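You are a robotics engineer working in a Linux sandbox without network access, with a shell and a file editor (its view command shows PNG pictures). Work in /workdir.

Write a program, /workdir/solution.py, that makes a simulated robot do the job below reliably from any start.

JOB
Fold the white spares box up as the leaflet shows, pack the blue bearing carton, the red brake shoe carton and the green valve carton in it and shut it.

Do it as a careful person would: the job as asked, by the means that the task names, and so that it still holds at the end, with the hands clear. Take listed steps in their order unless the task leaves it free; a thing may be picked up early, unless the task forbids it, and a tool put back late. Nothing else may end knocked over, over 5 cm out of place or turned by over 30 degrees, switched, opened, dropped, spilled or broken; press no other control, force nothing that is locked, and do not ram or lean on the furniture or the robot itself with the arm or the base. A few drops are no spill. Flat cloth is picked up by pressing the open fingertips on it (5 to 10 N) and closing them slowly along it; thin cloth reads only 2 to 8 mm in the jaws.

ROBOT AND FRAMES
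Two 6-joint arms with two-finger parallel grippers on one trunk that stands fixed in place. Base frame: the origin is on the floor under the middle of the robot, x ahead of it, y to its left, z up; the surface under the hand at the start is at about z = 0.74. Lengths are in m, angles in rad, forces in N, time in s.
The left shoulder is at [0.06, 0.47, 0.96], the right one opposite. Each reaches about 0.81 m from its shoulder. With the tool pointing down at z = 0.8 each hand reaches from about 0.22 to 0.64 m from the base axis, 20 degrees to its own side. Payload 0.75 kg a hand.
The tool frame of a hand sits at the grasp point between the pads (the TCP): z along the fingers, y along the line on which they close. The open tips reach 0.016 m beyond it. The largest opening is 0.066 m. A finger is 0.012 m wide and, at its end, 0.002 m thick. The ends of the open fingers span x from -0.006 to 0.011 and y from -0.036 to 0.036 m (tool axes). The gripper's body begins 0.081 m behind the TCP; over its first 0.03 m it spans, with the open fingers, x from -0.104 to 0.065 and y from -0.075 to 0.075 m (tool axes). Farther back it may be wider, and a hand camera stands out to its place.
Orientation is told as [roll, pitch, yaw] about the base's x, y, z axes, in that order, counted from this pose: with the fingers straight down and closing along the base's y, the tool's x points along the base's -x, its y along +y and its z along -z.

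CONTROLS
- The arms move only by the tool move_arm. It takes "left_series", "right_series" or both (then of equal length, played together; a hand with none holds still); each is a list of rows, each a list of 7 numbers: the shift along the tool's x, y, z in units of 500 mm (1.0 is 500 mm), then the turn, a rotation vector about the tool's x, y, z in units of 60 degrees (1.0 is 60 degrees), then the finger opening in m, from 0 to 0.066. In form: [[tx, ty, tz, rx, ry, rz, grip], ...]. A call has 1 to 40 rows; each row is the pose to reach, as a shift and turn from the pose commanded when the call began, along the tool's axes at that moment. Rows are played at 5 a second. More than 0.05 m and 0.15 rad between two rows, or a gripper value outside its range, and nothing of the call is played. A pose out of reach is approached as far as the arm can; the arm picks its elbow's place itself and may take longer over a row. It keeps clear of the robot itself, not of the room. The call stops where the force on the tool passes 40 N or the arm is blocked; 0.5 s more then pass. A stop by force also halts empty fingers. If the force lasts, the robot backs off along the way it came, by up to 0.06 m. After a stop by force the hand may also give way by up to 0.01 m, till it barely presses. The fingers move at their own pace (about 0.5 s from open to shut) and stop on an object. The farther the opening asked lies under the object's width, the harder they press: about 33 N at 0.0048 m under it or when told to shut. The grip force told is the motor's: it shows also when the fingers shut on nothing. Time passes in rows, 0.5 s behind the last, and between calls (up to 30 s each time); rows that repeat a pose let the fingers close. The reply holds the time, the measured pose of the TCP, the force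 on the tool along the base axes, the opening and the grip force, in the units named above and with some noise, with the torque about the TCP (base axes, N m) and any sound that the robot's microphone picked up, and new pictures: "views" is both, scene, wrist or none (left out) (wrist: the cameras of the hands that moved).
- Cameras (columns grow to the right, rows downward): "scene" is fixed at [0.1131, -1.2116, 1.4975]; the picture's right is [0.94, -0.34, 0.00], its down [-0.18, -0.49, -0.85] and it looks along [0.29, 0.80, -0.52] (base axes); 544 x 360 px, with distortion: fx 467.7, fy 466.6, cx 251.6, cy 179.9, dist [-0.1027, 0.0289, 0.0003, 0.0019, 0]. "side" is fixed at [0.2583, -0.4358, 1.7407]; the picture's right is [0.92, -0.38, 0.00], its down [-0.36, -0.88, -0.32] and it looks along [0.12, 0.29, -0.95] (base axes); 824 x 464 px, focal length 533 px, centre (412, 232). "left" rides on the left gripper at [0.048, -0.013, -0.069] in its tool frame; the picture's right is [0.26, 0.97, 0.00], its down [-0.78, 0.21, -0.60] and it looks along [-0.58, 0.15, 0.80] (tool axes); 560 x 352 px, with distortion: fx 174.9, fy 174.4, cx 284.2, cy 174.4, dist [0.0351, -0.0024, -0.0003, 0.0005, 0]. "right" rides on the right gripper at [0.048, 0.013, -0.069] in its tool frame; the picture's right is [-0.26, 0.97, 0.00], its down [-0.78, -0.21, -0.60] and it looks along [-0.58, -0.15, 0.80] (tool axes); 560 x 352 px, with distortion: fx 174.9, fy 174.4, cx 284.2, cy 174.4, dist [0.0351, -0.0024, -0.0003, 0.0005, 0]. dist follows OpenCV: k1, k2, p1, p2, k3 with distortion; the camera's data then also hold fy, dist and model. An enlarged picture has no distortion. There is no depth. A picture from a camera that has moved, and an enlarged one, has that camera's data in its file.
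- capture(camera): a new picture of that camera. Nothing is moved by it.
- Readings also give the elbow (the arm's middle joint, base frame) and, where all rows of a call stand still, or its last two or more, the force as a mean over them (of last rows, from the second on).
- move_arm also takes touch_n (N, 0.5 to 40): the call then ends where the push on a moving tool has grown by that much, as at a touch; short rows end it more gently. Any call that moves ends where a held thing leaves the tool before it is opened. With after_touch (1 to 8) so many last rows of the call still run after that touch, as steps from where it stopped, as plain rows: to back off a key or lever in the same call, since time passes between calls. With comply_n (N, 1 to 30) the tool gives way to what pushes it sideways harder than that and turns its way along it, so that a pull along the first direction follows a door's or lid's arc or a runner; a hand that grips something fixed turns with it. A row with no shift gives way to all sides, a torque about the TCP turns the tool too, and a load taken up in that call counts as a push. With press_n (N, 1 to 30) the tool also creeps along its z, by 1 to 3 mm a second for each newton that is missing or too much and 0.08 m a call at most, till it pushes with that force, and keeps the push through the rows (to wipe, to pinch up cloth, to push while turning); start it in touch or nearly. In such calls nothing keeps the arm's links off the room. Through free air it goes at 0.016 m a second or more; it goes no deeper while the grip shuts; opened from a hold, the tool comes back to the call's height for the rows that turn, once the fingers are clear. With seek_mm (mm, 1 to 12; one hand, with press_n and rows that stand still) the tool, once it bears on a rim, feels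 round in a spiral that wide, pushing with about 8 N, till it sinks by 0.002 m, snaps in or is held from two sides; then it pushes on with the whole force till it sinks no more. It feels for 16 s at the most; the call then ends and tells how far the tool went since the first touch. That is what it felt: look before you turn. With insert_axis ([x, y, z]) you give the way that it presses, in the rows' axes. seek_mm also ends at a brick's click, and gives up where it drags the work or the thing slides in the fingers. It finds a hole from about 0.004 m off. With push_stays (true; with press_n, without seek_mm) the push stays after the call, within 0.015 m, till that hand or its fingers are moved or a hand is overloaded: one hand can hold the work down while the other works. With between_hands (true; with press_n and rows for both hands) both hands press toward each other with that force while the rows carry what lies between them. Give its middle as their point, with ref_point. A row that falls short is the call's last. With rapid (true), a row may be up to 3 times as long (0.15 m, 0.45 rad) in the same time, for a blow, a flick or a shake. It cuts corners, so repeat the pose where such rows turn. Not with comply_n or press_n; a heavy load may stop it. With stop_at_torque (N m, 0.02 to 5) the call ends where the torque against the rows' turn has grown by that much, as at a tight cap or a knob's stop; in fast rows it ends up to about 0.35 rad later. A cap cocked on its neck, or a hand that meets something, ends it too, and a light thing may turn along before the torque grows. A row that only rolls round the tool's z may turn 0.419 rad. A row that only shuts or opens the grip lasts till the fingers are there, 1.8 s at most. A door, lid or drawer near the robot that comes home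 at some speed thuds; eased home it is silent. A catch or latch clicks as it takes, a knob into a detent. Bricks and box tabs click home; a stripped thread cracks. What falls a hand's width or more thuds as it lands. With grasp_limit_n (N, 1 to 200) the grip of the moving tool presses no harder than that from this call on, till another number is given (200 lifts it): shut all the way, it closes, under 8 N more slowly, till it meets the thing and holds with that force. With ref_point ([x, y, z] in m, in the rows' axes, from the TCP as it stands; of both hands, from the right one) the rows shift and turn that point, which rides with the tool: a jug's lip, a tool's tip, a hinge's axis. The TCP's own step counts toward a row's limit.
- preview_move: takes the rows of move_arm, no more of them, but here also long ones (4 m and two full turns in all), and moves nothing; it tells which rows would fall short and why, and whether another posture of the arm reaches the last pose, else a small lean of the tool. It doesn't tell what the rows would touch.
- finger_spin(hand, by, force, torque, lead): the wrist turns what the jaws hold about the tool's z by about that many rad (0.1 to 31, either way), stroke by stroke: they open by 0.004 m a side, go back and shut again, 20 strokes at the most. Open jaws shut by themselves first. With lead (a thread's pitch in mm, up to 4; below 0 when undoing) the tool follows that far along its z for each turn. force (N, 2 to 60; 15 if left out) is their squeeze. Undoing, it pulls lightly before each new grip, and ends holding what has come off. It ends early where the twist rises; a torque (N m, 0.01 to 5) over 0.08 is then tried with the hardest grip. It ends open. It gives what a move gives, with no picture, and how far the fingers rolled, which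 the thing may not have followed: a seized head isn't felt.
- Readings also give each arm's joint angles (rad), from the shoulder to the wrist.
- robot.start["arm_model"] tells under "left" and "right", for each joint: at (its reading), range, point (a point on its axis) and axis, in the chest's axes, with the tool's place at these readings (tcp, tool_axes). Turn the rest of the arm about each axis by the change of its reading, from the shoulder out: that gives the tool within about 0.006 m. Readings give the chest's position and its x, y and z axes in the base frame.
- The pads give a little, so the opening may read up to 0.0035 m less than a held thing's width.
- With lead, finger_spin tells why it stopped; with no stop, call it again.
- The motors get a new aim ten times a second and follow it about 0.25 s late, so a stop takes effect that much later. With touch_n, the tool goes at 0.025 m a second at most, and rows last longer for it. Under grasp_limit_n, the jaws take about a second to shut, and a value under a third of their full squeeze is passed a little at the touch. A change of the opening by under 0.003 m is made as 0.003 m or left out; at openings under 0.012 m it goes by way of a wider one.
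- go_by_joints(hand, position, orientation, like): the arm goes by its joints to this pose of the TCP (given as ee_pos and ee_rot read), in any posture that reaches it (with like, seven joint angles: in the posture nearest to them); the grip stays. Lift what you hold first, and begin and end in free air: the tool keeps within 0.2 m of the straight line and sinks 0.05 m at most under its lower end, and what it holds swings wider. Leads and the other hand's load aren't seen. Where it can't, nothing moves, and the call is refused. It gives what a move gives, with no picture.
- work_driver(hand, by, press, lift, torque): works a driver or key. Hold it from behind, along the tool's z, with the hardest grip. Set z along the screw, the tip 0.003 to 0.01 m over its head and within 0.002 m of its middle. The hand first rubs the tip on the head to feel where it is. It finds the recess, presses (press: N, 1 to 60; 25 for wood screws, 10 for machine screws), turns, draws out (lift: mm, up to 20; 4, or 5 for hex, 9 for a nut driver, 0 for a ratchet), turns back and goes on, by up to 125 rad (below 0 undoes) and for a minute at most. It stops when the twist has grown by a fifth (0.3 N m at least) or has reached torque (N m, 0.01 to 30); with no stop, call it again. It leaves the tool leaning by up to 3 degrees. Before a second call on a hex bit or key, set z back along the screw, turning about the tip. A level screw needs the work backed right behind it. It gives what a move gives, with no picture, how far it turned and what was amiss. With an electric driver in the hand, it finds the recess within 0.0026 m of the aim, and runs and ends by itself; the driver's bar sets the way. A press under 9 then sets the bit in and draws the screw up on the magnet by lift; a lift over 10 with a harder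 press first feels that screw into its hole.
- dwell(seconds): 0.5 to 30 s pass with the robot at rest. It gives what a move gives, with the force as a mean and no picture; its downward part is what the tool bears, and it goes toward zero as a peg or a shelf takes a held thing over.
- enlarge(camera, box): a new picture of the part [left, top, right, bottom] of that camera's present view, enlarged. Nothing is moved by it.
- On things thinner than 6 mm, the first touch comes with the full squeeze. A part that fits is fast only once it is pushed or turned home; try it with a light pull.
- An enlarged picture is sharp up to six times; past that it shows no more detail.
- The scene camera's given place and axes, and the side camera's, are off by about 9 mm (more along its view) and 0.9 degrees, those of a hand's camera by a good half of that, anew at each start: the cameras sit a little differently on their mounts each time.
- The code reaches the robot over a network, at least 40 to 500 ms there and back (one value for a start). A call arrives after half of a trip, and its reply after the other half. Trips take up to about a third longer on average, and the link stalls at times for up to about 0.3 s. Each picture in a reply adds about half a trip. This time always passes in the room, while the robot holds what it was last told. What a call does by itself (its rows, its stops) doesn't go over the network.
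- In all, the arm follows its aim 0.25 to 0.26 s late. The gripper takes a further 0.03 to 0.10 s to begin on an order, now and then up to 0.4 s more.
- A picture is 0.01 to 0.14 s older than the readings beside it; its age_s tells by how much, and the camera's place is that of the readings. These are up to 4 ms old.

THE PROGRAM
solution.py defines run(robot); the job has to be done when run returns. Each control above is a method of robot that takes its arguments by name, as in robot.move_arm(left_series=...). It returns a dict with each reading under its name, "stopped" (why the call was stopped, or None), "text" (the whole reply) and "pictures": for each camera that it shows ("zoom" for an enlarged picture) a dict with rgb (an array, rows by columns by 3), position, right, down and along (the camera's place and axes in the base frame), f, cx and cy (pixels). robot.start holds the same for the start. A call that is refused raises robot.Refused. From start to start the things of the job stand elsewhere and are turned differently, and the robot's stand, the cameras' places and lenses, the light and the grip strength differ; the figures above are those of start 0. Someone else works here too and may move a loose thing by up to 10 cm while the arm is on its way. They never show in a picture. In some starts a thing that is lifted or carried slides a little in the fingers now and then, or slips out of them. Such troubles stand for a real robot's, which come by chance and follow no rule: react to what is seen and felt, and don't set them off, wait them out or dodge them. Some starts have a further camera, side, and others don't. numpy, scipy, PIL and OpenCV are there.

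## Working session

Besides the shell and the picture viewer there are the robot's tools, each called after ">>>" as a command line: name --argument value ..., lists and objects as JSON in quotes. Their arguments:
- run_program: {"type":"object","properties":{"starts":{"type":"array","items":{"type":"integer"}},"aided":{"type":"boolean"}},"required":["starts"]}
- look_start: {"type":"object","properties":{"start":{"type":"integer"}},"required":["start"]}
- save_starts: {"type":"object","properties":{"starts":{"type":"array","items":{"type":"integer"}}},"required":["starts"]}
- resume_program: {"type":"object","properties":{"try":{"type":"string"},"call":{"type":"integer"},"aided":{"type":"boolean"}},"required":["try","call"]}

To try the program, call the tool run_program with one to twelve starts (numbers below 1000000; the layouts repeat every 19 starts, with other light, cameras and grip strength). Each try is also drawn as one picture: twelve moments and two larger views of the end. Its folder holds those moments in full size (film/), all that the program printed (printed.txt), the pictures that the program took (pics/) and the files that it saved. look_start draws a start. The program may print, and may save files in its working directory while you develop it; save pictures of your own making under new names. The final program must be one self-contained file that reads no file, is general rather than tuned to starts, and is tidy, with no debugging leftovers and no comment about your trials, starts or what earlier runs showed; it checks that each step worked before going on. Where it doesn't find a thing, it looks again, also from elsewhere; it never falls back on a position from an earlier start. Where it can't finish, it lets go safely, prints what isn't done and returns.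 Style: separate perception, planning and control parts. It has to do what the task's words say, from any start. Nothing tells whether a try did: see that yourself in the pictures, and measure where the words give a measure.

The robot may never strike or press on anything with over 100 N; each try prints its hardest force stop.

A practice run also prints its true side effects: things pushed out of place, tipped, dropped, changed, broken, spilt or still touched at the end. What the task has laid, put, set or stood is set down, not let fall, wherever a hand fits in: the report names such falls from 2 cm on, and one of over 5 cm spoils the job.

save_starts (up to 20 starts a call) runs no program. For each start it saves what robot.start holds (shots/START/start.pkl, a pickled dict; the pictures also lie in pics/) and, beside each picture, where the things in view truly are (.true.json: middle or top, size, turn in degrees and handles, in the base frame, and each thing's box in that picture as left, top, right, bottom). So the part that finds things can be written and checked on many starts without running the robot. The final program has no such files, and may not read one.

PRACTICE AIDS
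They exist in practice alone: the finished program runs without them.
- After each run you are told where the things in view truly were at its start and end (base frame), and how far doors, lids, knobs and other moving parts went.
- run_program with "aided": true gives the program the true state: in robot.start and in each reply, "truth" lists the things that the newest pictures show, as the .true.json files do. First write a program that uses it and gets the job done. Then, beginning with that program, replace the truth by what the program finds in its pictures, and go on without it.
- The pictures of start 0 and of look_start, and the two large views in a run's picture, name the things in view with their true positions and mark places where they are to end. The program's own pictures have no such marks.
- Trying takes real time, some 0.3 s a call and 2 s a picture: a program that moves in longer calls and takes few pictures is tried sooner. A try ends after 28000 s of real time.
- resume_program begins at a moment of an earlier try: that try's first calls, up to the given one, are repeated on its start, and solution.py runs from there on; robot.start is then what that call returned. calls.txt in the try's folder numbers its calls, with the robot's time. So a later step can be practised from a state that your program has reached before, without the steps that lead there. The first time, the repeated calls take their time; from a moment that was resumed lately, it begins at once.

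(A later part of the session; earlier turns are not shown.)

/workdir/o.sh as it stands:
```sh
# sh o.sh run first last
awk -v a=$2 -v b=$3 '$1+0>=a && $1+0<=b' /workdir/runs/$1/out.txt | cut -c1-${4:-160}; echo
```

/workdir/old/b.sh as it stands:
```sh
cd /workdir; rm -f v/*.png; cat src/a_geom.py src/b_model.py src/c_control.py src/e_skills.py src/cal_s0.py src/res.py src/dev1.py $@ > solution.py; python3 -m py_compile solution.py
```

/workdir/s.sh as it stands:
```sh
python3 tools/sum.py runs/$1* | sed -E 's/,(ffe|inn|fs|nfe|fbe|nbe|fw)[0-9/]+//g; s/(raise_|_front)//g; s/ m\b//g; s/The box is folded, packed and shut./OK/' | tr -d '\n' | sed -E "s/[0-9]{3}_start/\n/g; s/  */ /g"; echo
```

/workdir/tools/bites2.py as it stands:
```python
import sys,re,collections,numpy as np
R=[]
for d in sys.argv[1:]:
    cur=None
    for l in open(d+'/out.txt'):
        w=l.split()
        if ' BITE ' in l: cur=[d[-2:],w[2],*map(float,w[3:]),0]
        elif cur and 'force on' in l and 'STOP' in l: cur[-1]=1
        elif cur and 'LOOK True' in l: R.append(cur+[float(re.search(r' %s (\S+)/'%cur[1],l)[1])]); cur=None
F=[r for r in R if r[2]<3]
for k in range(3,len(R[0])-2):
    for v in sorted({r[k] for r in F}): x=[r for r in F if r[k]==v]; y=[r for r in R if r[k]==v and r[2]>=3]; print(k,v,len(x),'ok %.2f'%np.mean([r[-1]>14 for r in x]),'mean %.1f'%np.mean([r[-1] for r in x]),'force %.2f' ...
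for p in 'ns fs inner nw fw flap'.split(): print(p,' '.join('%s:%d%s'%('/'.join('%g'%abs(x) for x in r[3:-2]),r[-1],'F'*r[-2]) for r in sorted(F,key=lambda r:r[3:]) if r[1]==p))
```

```bash
cd /workdir; sh s.sh 057; python3 tools/bites2.py runs/057*
```

```text
101 | sides@55: LOST@64 LOST@64 FORCE@68 ns20 ns86 fs7 fs13 fs29 fs85 | ffe92 ffe88 fbe91 nbe90 nfe89 front@206: inn16 inn25 inn80 fro23 fro38 fro49 | G B R lock@291: click,click@320 fro90 lid@328: inn98/92 inn98/92,nw22 inn98/92,nw87 inn98/92 inn98/92 inn98/92 inn98/92,fla17 inn98/92,fla38 inn98/92,fla38 inn98/92,fla84 inn98/92 inn98/92,bac38 pack@452: in() G G in() G G in(g) B B in(gb) R R in(gbr) shut@519: inn98/92,bac37 inn98/93,bac89,lid95 OK
112 | sides@55: ns12 ns25 ns85 fs0 fs-0 fs11 fs27 fs87 | ffe93 ffe89 fbe91 nbe89 nfe90 front@228: inn15 inn26 inn80 fro23 fro39 fro50 | G?@307 G?@308 G?@309 G?@312 G?@313 G G G B R lock@335: slack@352 click,click@367 fro91,ns84/89 lid@375: nw11 nw25 nw87 fw6 fw43/8 inn98 inn98 inn98 inn98 inn98 inn99 inn99,fla12 inn99 inn99,fla26 inn99,fla88 inn99 inn99,bac40 pack@562: in() G G in(g) B B in(gb) R R in(gbr) shut@613: inn99,bac40 bac88,lid96 OK
28 | sides@55: LOST@64 LOST@64 slack@87 ns16 ns30 ns85 fs17 fs28 fs87 | ffe91 ffe88 fbe91 nbe90 nfe89 front@211: inn7 inn19 inn29 inn78 fro23 fro39 fro48 | G B R lock@314: click,click@342 fro91,ns84/89 lid@350: inn98/92 slack@363 inn98/92,nw18 inn98/92,nw33 inn98/92 inn98/92,nw86 inn98/92 inn98/92 inn98/92 inn98/92 inn98/92 inn98/92 inn98/92,fla20 inn98/92,fla88 inn98/92 inn98/92,bac38 pack@507: in() G G in() G G in(g) B B in(g) B B in(gb) R R in(gbr) shut@590: inn98/92,bac38 inn98/93,bac88,lid94 OK
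39 | sides@55: FORCE@68 ns20 FORCE@103 ns24 ns24 ns87 fs10 fs24 fs87 | ffe90 ffe89 fbe91 nbe90 nfe89 front@227: inn17 inn27 inn79 fro24 fro39 fro48 | G B R lock@312: click,click@340 fro91 lid@348: inn98 inn98,nw21 inn98,nw87 inn98 inn98 inn98 inn98,fla19 inn98,fla88 inn98 inn98,bac39 pack@454: in() G G in(g) B B in(gb) R R in(gb) R R in(gbr) shut@521: inn98,bac38 bac88,lid93 OK
41 | sides@55: LOST@64 LOST@64 FORCE@77 ns24/19 ns87 fs5 fs10 fs26 fs87 | ffe89 ffe88 fbe91 nbe90 nfe90 front@232: inn16 inn25 inn80 fro23 fro38 fro49 | G B R lock@317: click,click@346 fro91 lid@354: inn99/91 inn99/91,nw8 inn99/91,nw24 inn99/91,nw87 inn99/91 inn99/91 inn99/91 inn99/91 inn99/91 inn99/91,fla19 inn99/91,fla37 inn99/91 inn99/91,fla85 inn99/91 inn99/91,bac38 pack@500: in() G G in(g) B B in(gb) R R in(gb) R R in(gbr) shut@567: inn99/91,bac37 inn99/92,bac89,lid95 OK
43 | sides@55: FORCE@68 FORCE@84 ns19 ns87 fs10 fs24 fs87 | ffe90 ffe89 fbe91 nbe90 nfe90 front@204: inn16 inn26 inn76 fro24 fro39 fro50 | G B R lock@289: click,click@318 fro91 lid@326: inn98/92 inn98/92,nw20 inn98/92,nw87 inn98/92 inn98/92 inn98/92 inn98/92,fla18 inn98/92,fla30 inn98/92 inn98/92,fla86 inn98/92 inn98/92,bac38 pack@450: in() G G in() G G in(g) B B in(gb) R R in(gbr) shut@517: inn98/92,bac38 inn98/93,bac89,lid95 OK
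44 | sides@55: LOST@64 LOST@64 slack@78+ ns19 ns32 ns84 fs10 fs23 fs86 | ffe91 ffe89 fbe90 nbe90 nfe89 front@211: inn17 inn27 inn80 fro23 fro38 fro50 | G B?@293 B R lock@299: click,click@327 fro90 lid@335: inn98/92 inn98/92,nw23 inn98/92,nw87 inn98/92 inn98/92 inn98/92,fla20 inn99/92,fla88 inn99/92 inn99/92,bac39 pack@431: in() G G in() G G in() G G in(g) B B in(gb) R R in(gbr) shut@514: inn99/92,bac38 inn99/93,bac89,lid95 OK
45 | sides@55: LOST@64 LOST@64 ns17 ns30 ns84 fs19 fs33 fs86 | ffe90 ffe89 fbe90 nbe90 nfe89 front@201: inn16 inn24 inn80 fro24 fro38 fro48 | G B R lock@294: click,click@321 fro91 lid@329: inn98/93 inn98/93,nw19 inn98/93,nw87 inn98/93 inn98/93 inn98/93 inn98/93 inn98/93 inn98/93,fla18 inn99/93,fla31 inn99/93 inn99/93,fla86 inn99/93 inn99/93,bac38 pack@465: in() G G in(g) B B in(g) B B in(gb) R R in(gbr) shut@532: inn99/93,bac37 inn99/94,bac89,lid95 OK
49 | sides@55: ns1 ns21 ns87 fs19 fs33 fs87 | ffe90 ffe89 fbe92 nbe90 nfe91 front@191: inn16 inn28 inn80 fro24 fro38 fro48 | G B B B B B R lock@312: click,click@341 fro91 lid@349: inn98/92 inn98/92,nw21 inn98/92,nw87 inn99/92 inn99/92 inn99/92 inn99/92 inn99/92,fla18 inn99/92,fla31 inn99/92,fla31 inn99/92,fla86 inn99/92 inn99/93,bac39 pack@475: in() G G in(g) B B in(gb) R R in(gbr) shut@526: inn99/93,bac38 inn99/93,bac88,lid97 OK
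56 | sides@55: ns14 ns26 ns85 fs20 fs87 | ffe91 ffe89 fbe90 nbe90 nfe89 front@190: inn15 inn25 inn79 fro23 fro38 fro50 | G B R lock@275: click,click@303 fro90 lid@311: inn98/93 inn98/93,nw8 inn98/93,nw22 inn98/93 inn98/93,nw87 inn98/93 inn98/93 inn98/93 inn99/93 inn99/93,fla17 slack@416 inn99/93,fla30 inn99/93,fla88 inn99/93 inn99/94,bac38 pack@457: in() G G in() G G in(g) B B in(gb) R R in(gbr) shut@524: inn99/94,bac37 inn99,bac88,lid92 OK
57 | sides@55: ns20 ns86 fs11 fs27 fs87 | ffe91 ffe88 fbe91 nbe90 nfe90 front@181: inn16 inn28 inn28 inn78 fro24 fro39 fro48 | G G G B R lock@287: FORCE@315 fro54 click,click@352 fro90 lid@360: inn98 inn98,nw21 inn98,nw87 inn98 inn98 inn98 inn98,fla18 inn98,fla35 inn98 inn98,fla86 inn98 inn98,bac38 pack@484: in() G G in(g) B B in(gb) R R in(gb) R R in(gbr) shut@551: inn98,bac38 inn98,bac88,lid96 OK
70 | sides@55: LOST@64 LOST@64 ns23 ns86 fs6 fs22 fs87 | ffe92 ffe89 fbe90 nbe90 nfe90 front@208: inn7 inn18 inn26 inn81 fro23 fro39 fro50 | G B R lock@311: click,click@339 fro90 lid@347: inn98 slack@360+ inn98,nw20 inn98,nw87 inn98 inn98 inn98 inn98,fla19 inn98,fla32 inn99/94 inn99/94,fla88 inn99/94 inn99/94,bac40 pack@473: in() G G in(g) B B in(gb) R R in(gbr) shut@524: inn99/94,bac39 inn99/94,bac88,lid95 OK
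3 -3.9 1 ok 0.00 mean 11.0 force 0.00 | later gain 14.1
3 -3.1 72 ok 0.62 mean 15.1 force 0.00 | later gain 14.0
3 -2.3 2 ok 0.50 mean 10.5 force 0.00 | later gain 13.0
ns 3.1:1 3.1:12 3.1:14 3.1:16 3.1:17 3.1:19 3.1:19 3.1:20 3.1:20 3.1:20 3.1:23 3.1:24 2.3:21
fs 3.9:11 3.1:0 3.1:5 3.1:6 3.1:7 3.1:10 3.1:10 3.1:10 3.1:11 3.1:17 3.1:19 3.1:19 3.1:20 2.3:0
inner 3.1:7 3.1:7 3.1:15 3.1:15 3.1:16 3.1:16 3.1:16 3.1:16 3.1:16 3.1:16 3.1:17 3.1:17
nw 3.1:8 3.1:8 3.1:11 3.1:18 3.1:19 3.1:20 3.1:20 3.1:21 3.1:21 3.1:21 3.1:22 3.1:23
fw 3.1:5 3.1:6 3.1:6 3.1:6 3.1:8 3.1:9 3.1:10 3.1:10 3.1:10 3.1:11 3.1:21 3.1:43
flap 3.1:12 3.1:17 3.1:17 3.1:18 3.1:18 3.1:18 3.1:18 3.1:19 3.1:19 3.1:19 3.1:20 3.1:20
```

```bash
cd /workdir && wc -l src/*.py && cat b.sh && ls runs | tail -15 && sh o.sh 057_start39 62 76
```

```text
   166 src/a_geom.py
    92 src/b_model.py
    58 src/base0.py
   396 src/c_percept.py
     3 src/cal_s0.py
   190 src/d_control.py
   107 src/dev.py
    82 src/dev0.py
    54 src/dev1.py
    55 src/e_a_plan.py
   166 src/e_survey.py
   437 src/f_skills.py
   128 src/g_job.py
     3 src/res.py
     5 src/x.py
  1942 total
cd /workdir; rm -f v/*.png; cat src/[a-z]_*.py src/dev.py $@ > solution.py; python3 -m py_compile solution.py
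054_start36
055_start21
056_start31
057_start101
057_start112
057_start28
057_start39
057_start41
057_start43
057_start44
057_start45
057_start49
057_start56
057_start57
057_start70
64  LOOK True 254/261 err(-0.2 -0.4 0.5)
65 t88 l(2 167 44) e(2 1 -1) g0.0/26 r(-2 -105 41) e(-2 5 -2) g0.0/26
67 t90 l(-1 167 3) e(-1 1 1) g0.0/26 r(-3 -109 2) e(-3 1 1) g0.0/26
68 t91 l(-7 160 4) e(22 22 1) g0.0/26 r(4 -114 3) e(-12 20 2) g0.2/1 box 0.419 -0.217 -7.0 STOP stopped in row 3 (right hand): the force on the tool passed its 
69 t92 r(2 -111 3) e(-2 3 0) g12.2/1
70 t94 r(-8 -112 74) e(-3 4 2) g24.2/0
71 t96 r(-38 -127 134) e(-4 2 -1) g36.2/0
72 t97 l(2 169 4) e(5 5 0) g12.0/0
73 t98 l(-13 195 66) e(5 7 0) g24.0/0
74 t100 l(-32 222 126) e(3 5 1) g36.0/0
75 t101 r(-43 -125 132) e(-5 3 -1) g48.2/0
76 t103 r(-54 -126 202) e(-4 3 1) g60.2/0
```

```bash
cd /workdir && cat src/a_geom.py src/b_model.py
```

```text
"""Fold the white spares box, pack the three cartons into it and shut it."""
import contextlib
import copy
import itertools
import re

import cv2
import numpy as np
from scipy.optimize import least_squares

# ======================================================================================
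# Geometry
# ======================================================================================

EX, EY, EZ = np.eye(3)
HANDS = ("left", "right")
MM = 0.001
DEG = np.pi / 180
OPEN = 0.066
TABLE = 0.74


class Trouble(Exception):
    """A step cannot be carried out."""


def unit(v):
    v = np.asarray(v, float)
    return v / np.linalg.norm(v)


def ray(angle):
    return np.array([np.cos(angle), np.sin(angle)])


def cross(a, b):
    return a[..., [1, 2, 0]] * b[..., [2, 0, 1]] - a[..., [2, 0, 1]] * b[..., [1, 2, 0]]


def rot(vector):
    """Rotation matrix of a rotation vector."""
    return cv2.Rodrigues(np.asarray(vector, float))[0]


def rotvec(matrix):
    skew = np.array([matrix[2, 1] - matrix[1, 2], matrix[0, 2] - matrix[2, 0], matrix[1, 0] - matrix[0, 1]]) / 2
    if np.trace(matrix) > 2.9999:
        return skew
    return cv2.Rodrigues(np.ascontiguousarray(matrix))[0].ravel()


def pose(position=(0, 0, 0), rotation=None):
    matrix = np.eye(4)
    matrix[:3, 3] = position
    if rotation is not None:
        matrix[:3, :3] = rotation
    return matrix


def inverse(matrix):
    return pose(-matrix[:3, :3].T @ matrix[:3, 3], matrix[:3, :3].T)


def apply(matrix, points):
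    return np.asarray(points, float) @ matrix[:3, :3].T + matrix[:3, 3]


def turn_about(point, vector):
    """The motion that turns by a rotation vector about a point."""
    rotation = rot(vector)
    return pose(point - rotation @ point, rotation)


def pose_gap(goal, now):
    """Shift and turn, along the outer axes, that lead from one pose to the other."""
    return np.concatenate([goal[:3, 3] - now[:3, 3], rotvec(goal[:3, :3] @ now[:3, :3].T)])


def nudged(matrix, gap):
    return pose(matrix[:3, 3] + gap[:3], rot(gap[3:]) @ matrix[:3, :3])


def orthonormal(matrix):
    u, _, v = np.linalg.svd(matrix)
    return u @ v


def tool_axes(along, closing):
    """Tool orientation from the direction of the fingers and, roughly, the line they close on."""
    z = unit(along)
    y = unit(closing - z * (z @ closing))
    return np.column_stack([cross(y, z), y, z])


def wrap(angle):
    return (angle + np.pi) % (2 * np.pi) - np.pi


class Chain:
    """Kinematics of one arm, both as its motors read and as it truly stands.

    The true pose is that of the tip frame: tool axes, midway between the ends of the fingers.
    `errors` holds joint offsets, sag under gravity, the shift and turn of the foot, and the
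    shift and turn of the camera on its mount.
    """

    JOINTS = [0, 1, 3, 4, 5, 6]
    TIP = np.array([0.0025, 0.0, 0.016])
    CORNERS = np.array([[0.0046, -0.0338, 0.0], [0.0046, 0.0338, 0.0]])
    SPREAD = np.r_[[0.04] * 6, [1e-6, 0.002, 0.004, 0.01, 0.01, 1e-6], [0.005] * 3, [0.01] * 3, [0.006] * 3, [0.01] * 3]

    def __init__(self, model, chest, mount):
        self.mount = mount
        self.rest = np.array(model["at"])[self.JOINTS]
        self.limits = np.array(model["range"])[self.JOINTS]
        self.points = apply(chest, np.array(model["point"])[self.JOINTS])
        self.axes = np.array([unit(chest[:3, :3] @ a) for a in np.array(model["axis"])[self.JOINTS]])
        self.tool = chest @ pose(model["tcp"], orthonormal(np.array(model["tool_axes"]).T))
        self.errors = np.zeros(len(self.SPREAD))
        self.tip = self.TIP.copy()

    def links(self, q):
        """Tool pose as read, with a point on each joint's axis and that axis."""
        rotation, shift = np.eye(3), np.zeros(3)
        points, axes = np.empty((6, 3)), np.empty((6, 3))
        for j, change in enumerate(q - self.rest):
            points[j], axes[j] = rotation @ self.points[j] + shift, rotation @ self.axes[j]
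            rotation = rotation @ rot(self.axes[j] * change)
            shift = points[j] - rotation @ self.points[j]
        return pose(shift, rotation) @ self.tool, points, axes

    def load(self, q):
        """Torque of gravity on each joint."""
        tool, points, axes = self.links(q)
        masses = ((0.8, (points[1] + points[2]) / 2, 2), (0.8, (points[2] + points[4]) / 2, 3),
                  (1.0, apply(tool, [0, 0, -0.12]), 6))
        torque = np.zeros(6)
        for mass, centre, borne_by in masses:
            lever = centre - points[:borne_by]
            torque[:borne_by] += 9.8 * mass * (axes[:borne_by, 1] * lever[:, 0] - axes[:borne_by, 0] * lever[:, 1])
        return torque

    def true_tool(self, q, errors, load=None):
        load = self.load(q) if load is None else load
        foot = pose(errors[12:15]) @ turn_about(self.points[0], errors[15:18])
        return foot @ self.links(q + errors[:6] + errors[6:12] * load)[0]

    def camera_pose(self, q, errors, load=None):
        return self.true_tool(q, errors, load) @ nudged(self.mount, errors[18:])

    def tip_pose(self, q):
        return self.true_tool(q, self.errors) @ pose(self.tip)

    def solve(self, goal, q):
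        """Joint readings near q at which the tip frame truly is at the goal, and the miss left."""
        for _ in range(25):
            now = self.tip_pose(q)
            gap = pose_gap(goal, now)
            miss = np.linalg.norm(gap[:3]) + 0.1 * np.linalg.norm(gap[3:])
            if miss < 1e-4:
                break
            _, points, axes = self.links(q)
            jacobian = np.vstack([cross(axes, now[:3, 3] - points).T, axes.T])
            step = np.linalg.solve(jacobian.T @ jacobian + 2e-5 * np.eye(6), jacobian.T @ gap)
            q = np.clip(q + step / max(1.0, abs(step).max() / 0.5), *self.limits.T)
        return q, miss


# ======================================================================================
# The box and the cartons
# ======================================================================================
# Box frame: origin on the table under the middle of the base, y toward the front wall, z up.
# The "near" side is that of negative x. Panels are drawn as they lie in the flat blank, in mm.

CARD = 2.7 * MM
RIM = 56 * MM


class Panel:
    """A stiff panel: its parent, a point on its crease, the way it extends from there, its outline."""

    def __init__(self, parent, crease, outward, outline):
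        self.parent = parent
        self.crease = np.array([*np.multiply(crease, MM), CARD / 2])
        self.outward = np.array([*outward, 0.0])
        self.outline = np.array([[x * MM, y * MM, CARD / 2] for x, y in outline])
        if np.sum(cross(self.outline, np.roll(self.outline, -1, 0))[:, 2]) < 0:
            self.outline = self.outline[::-1]
        self.length = np.max((self.outline - self.crease) @ self.outward)

    def frame(self, aside=0.0):
        """Crease frame in the flat blank: x outward, z up, moved along the box's x or y by `aside`."""
        along = cross(EZ, self.outward)
        return pose(self.crease + aside * abs(along), np.column_stack([self.outward, along, EZ]))


def make_panels():
    def mirrored(half):
        return half + [(-x, y) for x, y in half[::-1]]

    panels = {
        "base": Panel(None, (0, 0), (0, 1), mirrored([(101.5, -81.5), (101.5, 81.5)])),
        "front": Panel("base", (0, 81.5), (0, 1), mirrored([(102.2, 81.5), (102.2, 134.5)])),
        "top": Panel("front", (0, 134.5), (0, 1), mirrored([(98, 134.5), (98, 141.3)])),
        "inner": Panel("top", (0, 141.3), (0, 1), mirrored([(98, 141.3), (95.2, 191)])),
        "back": Panel("base", (0, -81.5), (0, -1), mirrored([(100.7, -134.9), (100.7, -81.5)])),
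        "lid": Panel("back", (0, -134.9), (0, -1), mirrored([(97.2, -287.7), (97.2, -134.9)])),
        "flap": Panel("lid", (0, -287.7), (0, -1), mirrored([(80.7, -332.3), (92, -287.7)])),
    }
    side = [(101.5, -78.4), (153.5, -78.4), (153.5, 78.4), (101.5, 78.4)]
    ear = [(104, 78.3), (151.5, 78.3), (151.5, 117.5), (141.7, 137), (104, 137)]
    wing = [(97.2, -140.5), (105.2, -141.8), (113.9, -147.2), (123, -157.7), (132.4, -171.8), (141.6, -189.6),
            (141.6, -262.7), (97.2, -280.3)]
    for name, s in (("near", -1), ("far", 1)):
        panels[name + " side"] = Panel("base", (101.5 * s, 0), (s, 0), [(x * s, y) for x, y in side])
        for end, e in (("front", 1), ("back", -1)):
            panels[f"{name} {end} ear"] = Panel(name + " side", (128 * s, 78.3 * e), (0, e),
                                                [(x * s, y * e) for x, y in ear])
        panels[name + " wing"] = Panel("lid", (97.2 * s, -226), (s, 0), [(x * s, y) for x, y in wing])
    return panels


PANELS = make_panels()


def lineage(name):
    """A panel and those that it hangs on."""
    return [name] + (lineage(PANELS[name].parent) if PANELS[name].parent else [])


def folded(name, angles):
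    """The motion that takes a panel from the flat blank to its place at these crease angles."""
    panel = PANELS[name]
    if panel.parent is None:
        return np.eye(4)
    return folded(panel.parent, angles) @ turn_about(panel.crease, cross(panel.outward, EZ) * angles.get(name, 0.0))


def slope(name, angles):
    """How far a panel has turned in all, where its crease and those it hangs on are parallel."""
    return sum(angles[each] for each in lineage(name))


def rest_angle(bend):
    """Where a crease springs back to from a bend that was held for a while."""
    return 0.63 * (bend - 7.5 * DEG)


CARTONS = {"green": (0.055, 0.040, 0.018), "blue": (0.060, 0.045, 0.018), "red": (0.075, 0.045, 0.018)}


class Carton:
    """A carton as it rests: the pose of the middle of its underside, and its size along that pose's axes."""

    def __init__(self, x, y, yaw, size):
        self.pose, self.size = pose([x, y, TABLE], rot(EZ * yaw)), np.array(size)
        self.spot = self.pose[:3, 3]
        self.corners = apply(self.pose, np.array(list(itertools.product((-0.5, 0.5), (-0.5, 0.5), (0, 1)))) * size)
```

```bash
cd /workdir && cat src/c_percept.py
```

```text
# ======================================================================================
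# Perception
# ======================================================================================

WOOD_TINT = 0.63
CAMERA_PLAY = np.array([0.4 * MM] * 3 + [0.12 * DEG] * 3)
CELL = 3 * MM
GRID = np.stack(np.meshgrid(np.arange(0.0, 0.85, CELL), np.arange(-0.8, 0.6, CELL), [TABLE], indexing="ij"), -1)[:, :, 0]


def disc(radius):
    return cv2.getStructuringElement(cv2.MORPH_ELLIPSE, (2 * radius + 1,) * 2)


def cells(points):
    """Column and row in the table's grid."""
    return ((points - GRID[0, 0]) / CELL)[..., 1::-1]


def white_of(picture):
    """The colour that a camera gives to white card, from a picture that shows some."""
    rgb = cv2.blur(np.float32(picture["rgb"]), (5, 5)).reshape(-1, 3)
    rgb = rgb[rgb.max(1) < 248]
    white = np.median(rgb[rgb.min(1) >= np.percentile(rgb.min(1), 94)], 0)
    return white / white.mean()


class View:
    """A picture of a hand camera, with the camera's pose and the joint readings that go with it."""

    def __init__(self, picture, white, chain, q):
        self.lens, self.q = picture, q
        self.pose = self.reckoned = chain.camera_pose(q, chain.errors)
        self.rgb = np.float32(picture["rgb"] / white)
        smooth = cv2.GaussianBlur(self.rgb, (0, 0), 1.0)
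        level = np.percentile(smooth.max(2), 90)
        self.rgb, self.smooth = self.rgb / level, smooth / level
        self.white = self.rgb[..., 2] - WOOD_TINT * self.rgb[..., 0]
        dark = cv2.morphologyEx(np.uint8(self.smooth.max(2) < 0.3), cv2.MORPH_OPEN, disc(3))
        self.clear = np.float32(1 - cv2.dilate(dark, disc(3)))

    def project(self, points, camera=None):
        """Pixels of points; those that the lens does not take in come to lie far outside the picture."""
        camera, lens = self.pose if camera is None else camera, self.lens
        local = (points - camera[:3, 3]) @ camera[:3, :3]
        x, y = (local[..., i] / np.maximum(local[..., 2], 1e-4) for i in (0, 1))
        k1, k2, p1, p2, k3 = lens.get("dist", np.zeros(5))
        r2 = np.minimum(x * x + y * y, 4.0)
        gain = 1 + r2 * (k1 + r2 * (k2 + r2 * k3))
        x, y = x * gain + 2 * p1 * x * y + p2 * (r2 + 2 * x * x), y * gain + 2 * p2 * x * y + p1 * (r2 + 2 * y * y)
        pixels = np.stack([lens["cx"] + lens["f"] * x, lens["cy"] + lens.get("fy", lens["f"]) * y], -1) - 0.5
        return np.where(r2[..., None] < 4.0, pixels, -999.0)

    def flatten(self, image, height=0.0):
        """An image laid onto the table's grid, as if all that it shows lay at this height."""
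        return pick(image, self.project(GRID + height * EZ))


def pick(image, pixels):
    """Values of an image at a two-dimensional array of pixels; zero outside it."""
    if not pixels.size:
        return np.zeros(pixels.shape[:2], np.float32)
    return cv2.remap(np.float32(image), np.float32(pixels), None, cv2.INTER_LINEAR)


def panel_features():
    """Bounding planes of every panel, which of them are cut edges, and points spread along all edges."""
    planes = np.tile([0.0, 0.0, 1.0, -9.0], (len(PANELS), 10, 1))
    cut, samples = np.zeros(planes.shape[:2], bool), []
    for index, (name, panel) in enumerate(PANELS.items()):
        hinged = [other for other in PANELS.values() if other.parent == name or (other is panel and panel.parent)]
        planes[index, :2] = [0, 0, 1, -CARD], [0, 0, -1, 0]
        for side, (a, b) in enumerate(zip(panel.outline, np.roll(panel.outline, -1, 0)), 2):
            length, tangent = np.linalg.norm(b - a), unit(b - a)
            normal = cross(tangent, EZ)
            planes[index, side] = [*normal, -normal @ a]
            cut[index, side] = not any(abs(([a, b] - other.crease) @ other.outward).max() < MM for other in hinged)
            for run in np.linspace(3 * MM, length - 3 * MM, int(length / (7 * MM))):
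                for face in (-1, 1, 0) if cut[index, side] else (-1, 1):
                    samples.append([index, face, *(a + run * tangent + face * CARD / 2 * EZ), *tangent])
    return planes, cut, np.array(samples)


class Shape:
    """The box at a given pose and given crease angles."""

    PLANES, CUT, SAMPLES = panel_features()
    CARRIES = {name: np.array([name in lineage(other) for other in PANELS]) for name in PANELS}

    def __init__(self, place, angles):
        self.pose, self.angles = place, angles
        self.frames = np.array([place @ folded(name, angles) for name in PANELS])

    def bent(self, angles):
        return Shape(self.pose, {**self.angles, **angles})

    def corners(self):
        return [apply(frame, panel.outline) for frame, panel in zip(self.frames, PANELS.values())]

    def height(self):
        return np.vstack(self.corners())[:, 2].max() - TABLE

    def cast(self, eye, points):
        """For the rays from the eye through the points: whether they meet a white face, and at what share of the way."""
        normals = self.PLANES[..., :3] @ self.frames[:, :3, :3].transpose(0, 2, 1)
        height = np.einsum("psi,pi->ps", normals, eye - self.frames[:, :3, 3]) + self.PLANES[..., 3]
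        rays = np.float32(points - eye).T
        white, nearest = np.zeros(len(points), bool), np.full(len(points), np.inf, np.float32)
        for normal, above, cut in zip(np.float32(normals), np.float32(height), self.CUT):
            rate = normal @ rays + np.float32(1e-12)
            share = -above[:, None] / rate
            entries = np.where(rate < 0, share, 0)
            entry = entries.max(0)
            hit = (entry < np.where(rate < 0, np.inf, share).min(0)) & (entry < nearest)
            nearest[hit], white[hit] = entry[hit], ~cut[entries[:, hit].argmax(0)]
        return white, nearest


class Edges:
    """The edges of a shape that a view should show: steps from white card to something else, and dark cuts on white."""

    PROBES = np.array([-3.5, -0.4, 0.4, 3.5])
    TAPS = np.arange(-8, 9) / 2
    STEP = np.float32(-TAPS * np.exp(-TAPS ** 2 / 4) / 3.9)[None]
    LINE = np.float32((TAPS ** 2 / 2 - 1) * np.exp(-TAPS ** 2 / 4) / 3.4)[None]

    def __init__(self, shape, view, panels):
        self.view, eye = view, view.pose[:3, 3]
        samples = shape.SAMPLES[panels[shape.SAMPLES[:, 0].astype(int)]]
        panel, frames = samples[:, 0].astype(int), shape.frames[samples[:, 0].astype(int)]
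        point = np.einsum("nij,nj->ni", frames[:, :3, :3], samples[:, 2:5]) + frames[:, :3, 3]
        tangent = np.einsum("nij,nj->ni", frames[:, :3, :3], samples[:, 5:])
        across = cross(tangent, point - eye)
        across /= np.linalg.norm(across, axis=1, keepdims=True)
        pixel = view.project(point)
        along = view.project(point + MM * tangent) - pixel
        normal = along[:, ::-1] * [1, -1] / (np.linalg.norm(along, axis=1, keepdims=True) + 1e-9)
        scale = np.sum((view.project(point + MM * across) - pixel) * normal, 1) / MM
        keep = np.flatnonzero(pick(view.clear, pixel[:, None] + normal[:, None] * self.PROBES[:, None]).min(1) > 0.9)
        probes = point[keep, None] + (across[keep] / scale[keep, None])[:, None] * self.PROBES[:, None]
        white, share = (part.reshape(-1, 4) for part in shape.cast(eye, probes.reshape(-1, 3)))
        pattern = white @ [8, 4, 2, 1]
        usable = np.where(samples[keep, 1] == 0, pattern == 9, (pattern == 12) | (pattern == 3))
        usable &= share[:, 1:3].min(1) > 0.975
        keep, self.sign = keep[usable], (1 * white[:, 0] - white[:, 3])[usable]
        self.panel, self.point, self.pixel, self.normal = panel[keep], point[keep], pixel[keep], normal[keep]
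        self.gradient = across[keep] * scale[keep, None]

    def match(self, reach):
        """How many pixels off each edge is found, and how distinct it is, from 0 to 1."""
        if not len(self.point):
            return np.zeros(0), np.zeros(0)
        offsets = np.arange(-reach - 4, reach + 4.1, 0.5)
        pixels = self.pixel[:, None] + self.normal[:, None] * offsets[:, None]
        profile, window = pick(self.view.white, pixels), np.ones((1, 11), np.uint8)
        step = self.sign[:, None] * cv2.filter2D(profile, -1, self.STEP)
        line = 2 * cv2.filter2D(profile, -1, self.LINE - self.LINE.mean())
        contrast = np.where(self.sign[:, None] == 0, line, step) * cv2.erode(pick(self.view.clear, pixels), window[:, :5])
        level = np.maximum(cv2.dilate(profile, window), 0.09)
        contrast, level, offsets = contrast[:, 8:-8], level[:, 8:-8], offsets[8:-8]
        peaks = (contrast[:, 1:-1] >= contrast[:, :-2]) & (contrast[:, 1:-1] > contrast[:, 2:])
        merit = peaks * (contrast / np.sqrt(level) * (1 - 0.4 * abs(offsets) / reach))[:, 1:-1]
        rows, best = np.arange(len(merit)), merit.argmax(1) + 1
        before, peak, after = (contrast[rows, best + i] for i in (-1, 0, 1))
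        fine = 0.25 * (after - before) / np.maximum(2 * peak - before - after, 1e-6)
        return offsets[best] + np.clip(fine, -0.25, 0.25), (merit.max(1) > 0) * np.clip(peak / level[rows, best] * 5 - 1, 0, 1)

    def found(self):
        return self.match(2.0)[1]


EVERY_PANEL = np.ones(len(PANELS), bool)


def carried_by(names):
    """Which panels turn with any of these."""
    return np.any([Shape.CARRIES[name] for name in names] + [~EVERY_PANEL], 0)


def refine(shape, views, reaches, place_spread, angle_spread, camera_spread, panels=EVERY_PANEL):
    """Fit the box's place and crease angles, and the poses of the views, to the edges that the views show.

    The spreads tell how far each may be off. Gives the new shape and the last normal matrix; views change in place.
    """
    names = list(angle_spread)
    spread = np.r_[place_spread, list(angle_spread.values()), np.tile(camera_spread, len(views))]
    moved, first = np.zeros(len(spread)), 3 + len(names)
    for reach in reaches:
        rows, misses, trust = [], [], []
        for number, view in enumerate(views):
            edges = Edges(shape, view, panels)
            row = np.zeros((len(edges.point), len(spread)))
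            row[:, :2] = edges.gradient[:, :2]
            row[:, 2] = cross(edges.point - shape.pose[:3, 3], edges.gradient)[:, 2]
            for column, name in enumerate(names, 3):
                crease = shape.frames[list(PANELS).index(name)] @ PANELS[name].frame()
                turn = -cross(edges.point - crease[:3, 3], edges.gradient) @ crease[:3, 1]
                row[:, column] = turn * shape.CARRIES[name][edges.panel]
            row[:, first + 6 * number:][:, :6] = -np.c_[edges.gradient, cross(edges.point - view.pose[:3, 3], edges.gradient)]
            miss, distinct = edges.match(reach)
            rows, misses, trust = rows + [row], misses + [miss], trust + [distinct]
        rows, misses, trust = np.vstack(rows), np.concatenate(misses), np.concatenate(trust)
        step = np.zeros(len(spread))
        for noise in np.geomspace(reach, max(0.6, reach / 6), 6):
            weights = trust / (noise ** 2 + (misses - rows @ step) ** 2) / 3
            normal = rows.T @ (rows * weights[:, None])
            step = np.linalg.solve(normal + np.diag(spread ** -2.0), rows.T @ (weights * misses) - moved / spread ** 2)
        moved += step
        shape = Shape(nudged(shape.pose, np.r_[step[:2], 0, 0, 0, step[2]]),
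                      {**shape.angles, **{name: shape.angles[name] + change for name, change in zip(names, step[3:])}})
        for view, change in zip(views, step[first:].reshape(-1, 6)):
            view.pose = nudged(view.pose, change)
    return shape, normal


def support(shape, views, panels=EVERY_PANEL):
    """How many of the shape's edge points the views bear out, and how many they should."""
    found = np.concatenate([Edges(shape, view, panels).found() for view in views])
    return found.sum(), len(found)


def search_table(shape, views):
    """The shape moved to where on the whole table its silhouette fits the views best."""
    maps = [view.flatten(np.clip((view.smooth[..., 2] / (view.smooth[..., 0] + 0.02) - 0.83) / 0.08, -1, 1) * view.clear *
                         np.clip(view.smooth[..., 0] / 0.7, 0, 1)) for view in views]
    middle = np.round(cells(shape.pose[:3, 3])).astype(int)
    half, best = int(0.39 / CELL), (-np.inf, shape.pose)
    for yaw in np.arange(-60, 61, 3) * DEG:
        place = pose(GRID[middle[1], middle[0]], rot(EZ * yaw))
        corners, score = Shape(place, shape.angles).corners(), 0
        for view, evidence in zip(views, maps):
            eye, inside = view.pose[:3, 3], np.zeros((2 * half + 1,) * 2, np.uint8)
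            for points in corners:
                shadow = eye + (points - eye) * (eye[2] - TABLE) / np.maximum(eye[2] - points[:, 2:], 0.03)
                cv2.fillConvexPoly(inside, np.int32(np.round(cells(shadow) - middle + half)), 1)
            score = score + cv2.filter2D(evidence, -1, np.float32(3.0 * inside - 2.0 * cv2.dilate(inside, disc(6))),
                                         borderType=cv2.BORDER_CONSTANT)
        row, column = np.unravel_index(score.argmax(), score.shape)
        if score.max() > best[0]:
            best = score.max(), pose(GRID[row, column], place[:3, :3])
    return Shape(best[1], shape.angles)


def track(shape, views, outcomes):
    """The shape fitted to the views, after work that may have left the creases at any of these sets of angles."""
    moving = carried_by(outcomes[0])
    for view in views:
        view.pose = view.reckoned
    shape = refine(shape, views, (16, 12, 8, 5, 3), [0.015, 0.015, 5 * DEG], {}, CAMERA_PLAY, ~moving)[0]

    def merit(candidate):
        found, expected = support(candidate, views, moving)
        return found / (expected + 10)

    shape = max(map(shape.bent, outcomes), key=merit)
    loose = {name: 1.5 * DEG for name, angle in shape.angles.items() if angle} | dict.fromkeys(outcomes[0], 4 * DEG)
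    return refine(shape, views, (4, 3, 2), [5 * MM, 5 * MM, 2 * DEG], loose, CAMERA_PLAY)[0]


def fits(shape, views, share=0.7, least=50, panels=EVERY_PANEL):
    found, expected = support(shape, views, panels)
    return found >= max(least, share * expected)


def locate_camera(shape, view):
    """Pose of a view's camera in the box frame and the covariance of that pose, or None if the box does not fit."""
    view = copy.copy(view)
    shape, normal = refine(shape, [view], (20, 16, 12, 8, 5, 3, 2), [1e-6] * 3, {}, [0.015] * 3 + [0.07] * 3)
    if not fits(shape, [view], 0.85):
        return None
    axes = np.kron(np.eye(2), shape.pose[:3, :3].T)
    return inverse(shape.pose) @ view.pose, axes @ np.linalg.inv(normal[3:, 3:] + 10 * np.eye(6)) @ axes.T


def find_fingertips(views, chain):
    """Pixels of the two open fingertips: the outermost points of what is dark in every view."""
    brightest = np.sort([view.rgb.max(2) for view in views], 0)[-2]
    fine = cv2.resize(brightest, None, fx=3, fy=3, interpolation=cv2.INTER_CUBIC)
    dark = (np.argwhere(fine < 0.55)[:, ::-1] - 1) / 3
    tips = []
    for corner in chain.TIP + chain.CORNERS:
        pixel, ahead = views[0].project(np.array([corner, corner + 0.01 * EZ]), chain.mount)
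        near = dark[np.linalg.norm(dark - pixel, axis=1) < 30]
        if not len(near):
            raise Trouble("a fingertip does not show in its hand's camera")
        run = near @ unit(ahead - pixel)
        tips.append(near[run > run.max() - 0.8].mean(0) + 0.8 * unit(ahead - pixel))
    return np.array(tips)


def fit_arms(chains, sightings, place):
    """Set the errors of both arms from sightings (hand, view, camera pose in the box frame, its covariance).

    Gives the box's pose and how badly each sighting fits.
    """
    whiteners = [np.linalg.inv(np.linalg.cholesky(covariance + np.diag(CAMERA_PLAY ** 2))) for *_, covariance in sightings]
    loads = [chains[hand].load(view.q) for hand, view, *_ in sightings]

    def unpack(x):
        return dict(zip(HANDS, x[3:].reshape(2, -1) * Chain.SPREAD)), nudged(place, np.r_[x[:2], 0, 0, 0, x[2]])

    def misfits(x):
        errors, box = unpack(x)
        return np.array([whitener @ pose_gap(seen, inverse(box) @ chains[hand].camera_pose(view.q, errors[hand], load))
                         for (hand, view, seen, _), whitener, load in zip(sightings, whiteners, loads)])

    x = least_squares(lambda x: np.r_[misfits(x).ravel(), x], np.zeros(3 + 2 * len(Chain.SPREAD)),
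                      loss="soft_l1", f_scale=3, ftol=1e-4).x
    errors, box = unpack(x)
    for hand, chain in chains.items():
        chain.errors = errors[hand]
    return box, np.linalg.norm(misfits(x), axis=1)


def fit_tip(chain, views):
    """Set where the fingers end, from where the calibrated camera sees them."""
    seen, camera = find_fingertips(views, chain), nudged(chain.mount, chain.errors[18:])
    chain.tip = least_squares(lambda tip: (views[0].project(tip + chain.CORNERS, camera) - seen).ravel(), chain.TIP).x


def coloured(view, colour):
    red, green, blue = view.smooth.transpose(2, 0, 1)
    pink = (0.36 * red + 0.54 * blue > green + 0.02) & (red > blue + 0.1)
    return np.uint8({"red": pink | (red > 1.6 * green + 0.04) & (green < 1.25 * blue + 0.02),
                     "green": green > 1.1 * np.maximum(red, blue) + 0.03,
                     "blue": blue > np.maximum(1.2 * red, 1.1 * green) + 0.04,
                     "wood": (abs(blue - WOOD_TINT * red) < 0.09 * red) & (abs(green - 0.8 * red) < 0.07 * red) & (red > 0.35),
                     }[colour])


def contents(view, place):
    """For each carton that a view from above shows in the box, the cells that it covers, in the box frame."""
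    local, found = apply(inverse(place), GRID)[..., :2], {}
    for colour in CARTONS:
        shows = (view.flatten(coloured(view, colour), 0.02) > 0.5) & np.all(abs(local) < [0.12, 0.095], -1)
        shows = cv2.morphologyEx(np.uint8(shows), cv2.MORPH_OPEN, disc(1)) > 0
        if shows.sum() * CELL ** 2 > 2e-4:
            found[colour] = local[shows]
    return found


def patches(view, colour):
    """Points over the table where the view shows a patch of this colour that could be a carton."""
    flat = np.uint8(view.flatten(coloured(view, colour), 0.015) > 0.5)
    _, _, stats, middles = cv2.connectedComponentsWithStats(cv2.morphologyEx(flat, cv2.MORPH_CLOSE, disc(2)))
    return [GRID[round(row), round(column)] + 0.015 * EZ for (column, row), area in zip(middles[1:], stats[1:, 4] * CELL ** 2)
            if 3e-4 < area < 8e-3]


def fit_carton(view, colour, near):
    """The carton whose outline matches the coloured patch at a point of an enlarged view, or None."""
    mask = cv2.morphologyEx(coloured(view, colour), cv2.MORPH_CLOSE, disc(3))
    middle = tuple(map(float, view.project(near)))
    pixel = np.linalg.norm(near - view.pose[:3, 3]) / view.lens["f"]
    hulls = [cv2.convexHull(contour) for contour in cv2.findContours(mask, cv2.RETR_EXTERNAL, cv2.CHAIN_APPROX_SIMPLE)[0]]
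    hulls = [hull for hull in hulls if cv2.pointPolygonTest(hull, middle, True) * pixel > -0.01]
    if not hulls:
        return None
    hull = max(hulls, key=cv2.contourArea)
    patch, pale = cv2.fillConvexPoly(np.zeros_like(mask), hull, 1) > 0, (view.white > 0.17) & (mask == 0)
    if pale[patch].mean() < 0.08:
        return None
    # Where fingers hide the carton or glare pales it, it may reach beyond the patch.
    veiled = cv2.morphologyEx(np.uint8(patch | pale | (view.clear == 0)), cv2.MORPH_OPEN, disc(4))
    beyond = cv2.distanceTransform(1 - veiled, cv2.DIST_L2, 5)
    directions = ray(np.arange(0, 360, 10) * DEG)
    extent = (hull[:, 0] @ directions).max(0)

    def misses(x, size):
        corners = view.project(Carton(*x, size).corners)
        spill = np.maximum(extent - (corners @ directions).max(0) + MM / pixel, 0)
        return pixel * np.r_[spill, pick(beyond, (2 * corners + corners[:, None]) / 3).ravel()]

    def slopes(x, size):
        return np.transpose([(misses(x + step, size) - misses(x - step, size)) / (2 * step.max())
                             for step in np.diag([0.4 * MM, 0.4 * MM, 0.01])])

    a, b, c = CARTONS[colour]
    for size in (a, b, c), (a, c, b), (b, c, a):
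        best = min((least_squares(misses, [*near[:2], yaw], slopes, x_scale=[1, 1, 30], args=(size,), max_nfev=20)
                    for yaw in np.arange(4) * np.pi / 4), key=lambda fit: fit.cost)
        if best.fun.max() < 4 * MM:
            carton = Carton(*best.x, size)
            whole = cv2.convexHull(np.float32(view.project(carton.corners)))
            return carton if cv2.contourArea(hull) > 0.6 * cv2.contourArea(whole) else None
    return None


def room_around(views, carton):
    """For each cell of the table's grid, how far it is from anything but bare table and this carton."""
    bare = np.uint8(np.any([view.flatten(coloured(view, "wood")) > 0.5 for view in views], 0))
    own = cv2.fillConvexPoly(np.zeros_like(bare), cv2.convexHull(np.int32(np.round(cells(carton.corners)))), 1)
    bare = cv2.morphologyEx(bare | cv2.dilate(own, disc(5)), cv2.MORPH_CLOSE, disc(2))
    return cv2.distanceTransform(bare, cv2.DIST_L2, 5) * CELL
```

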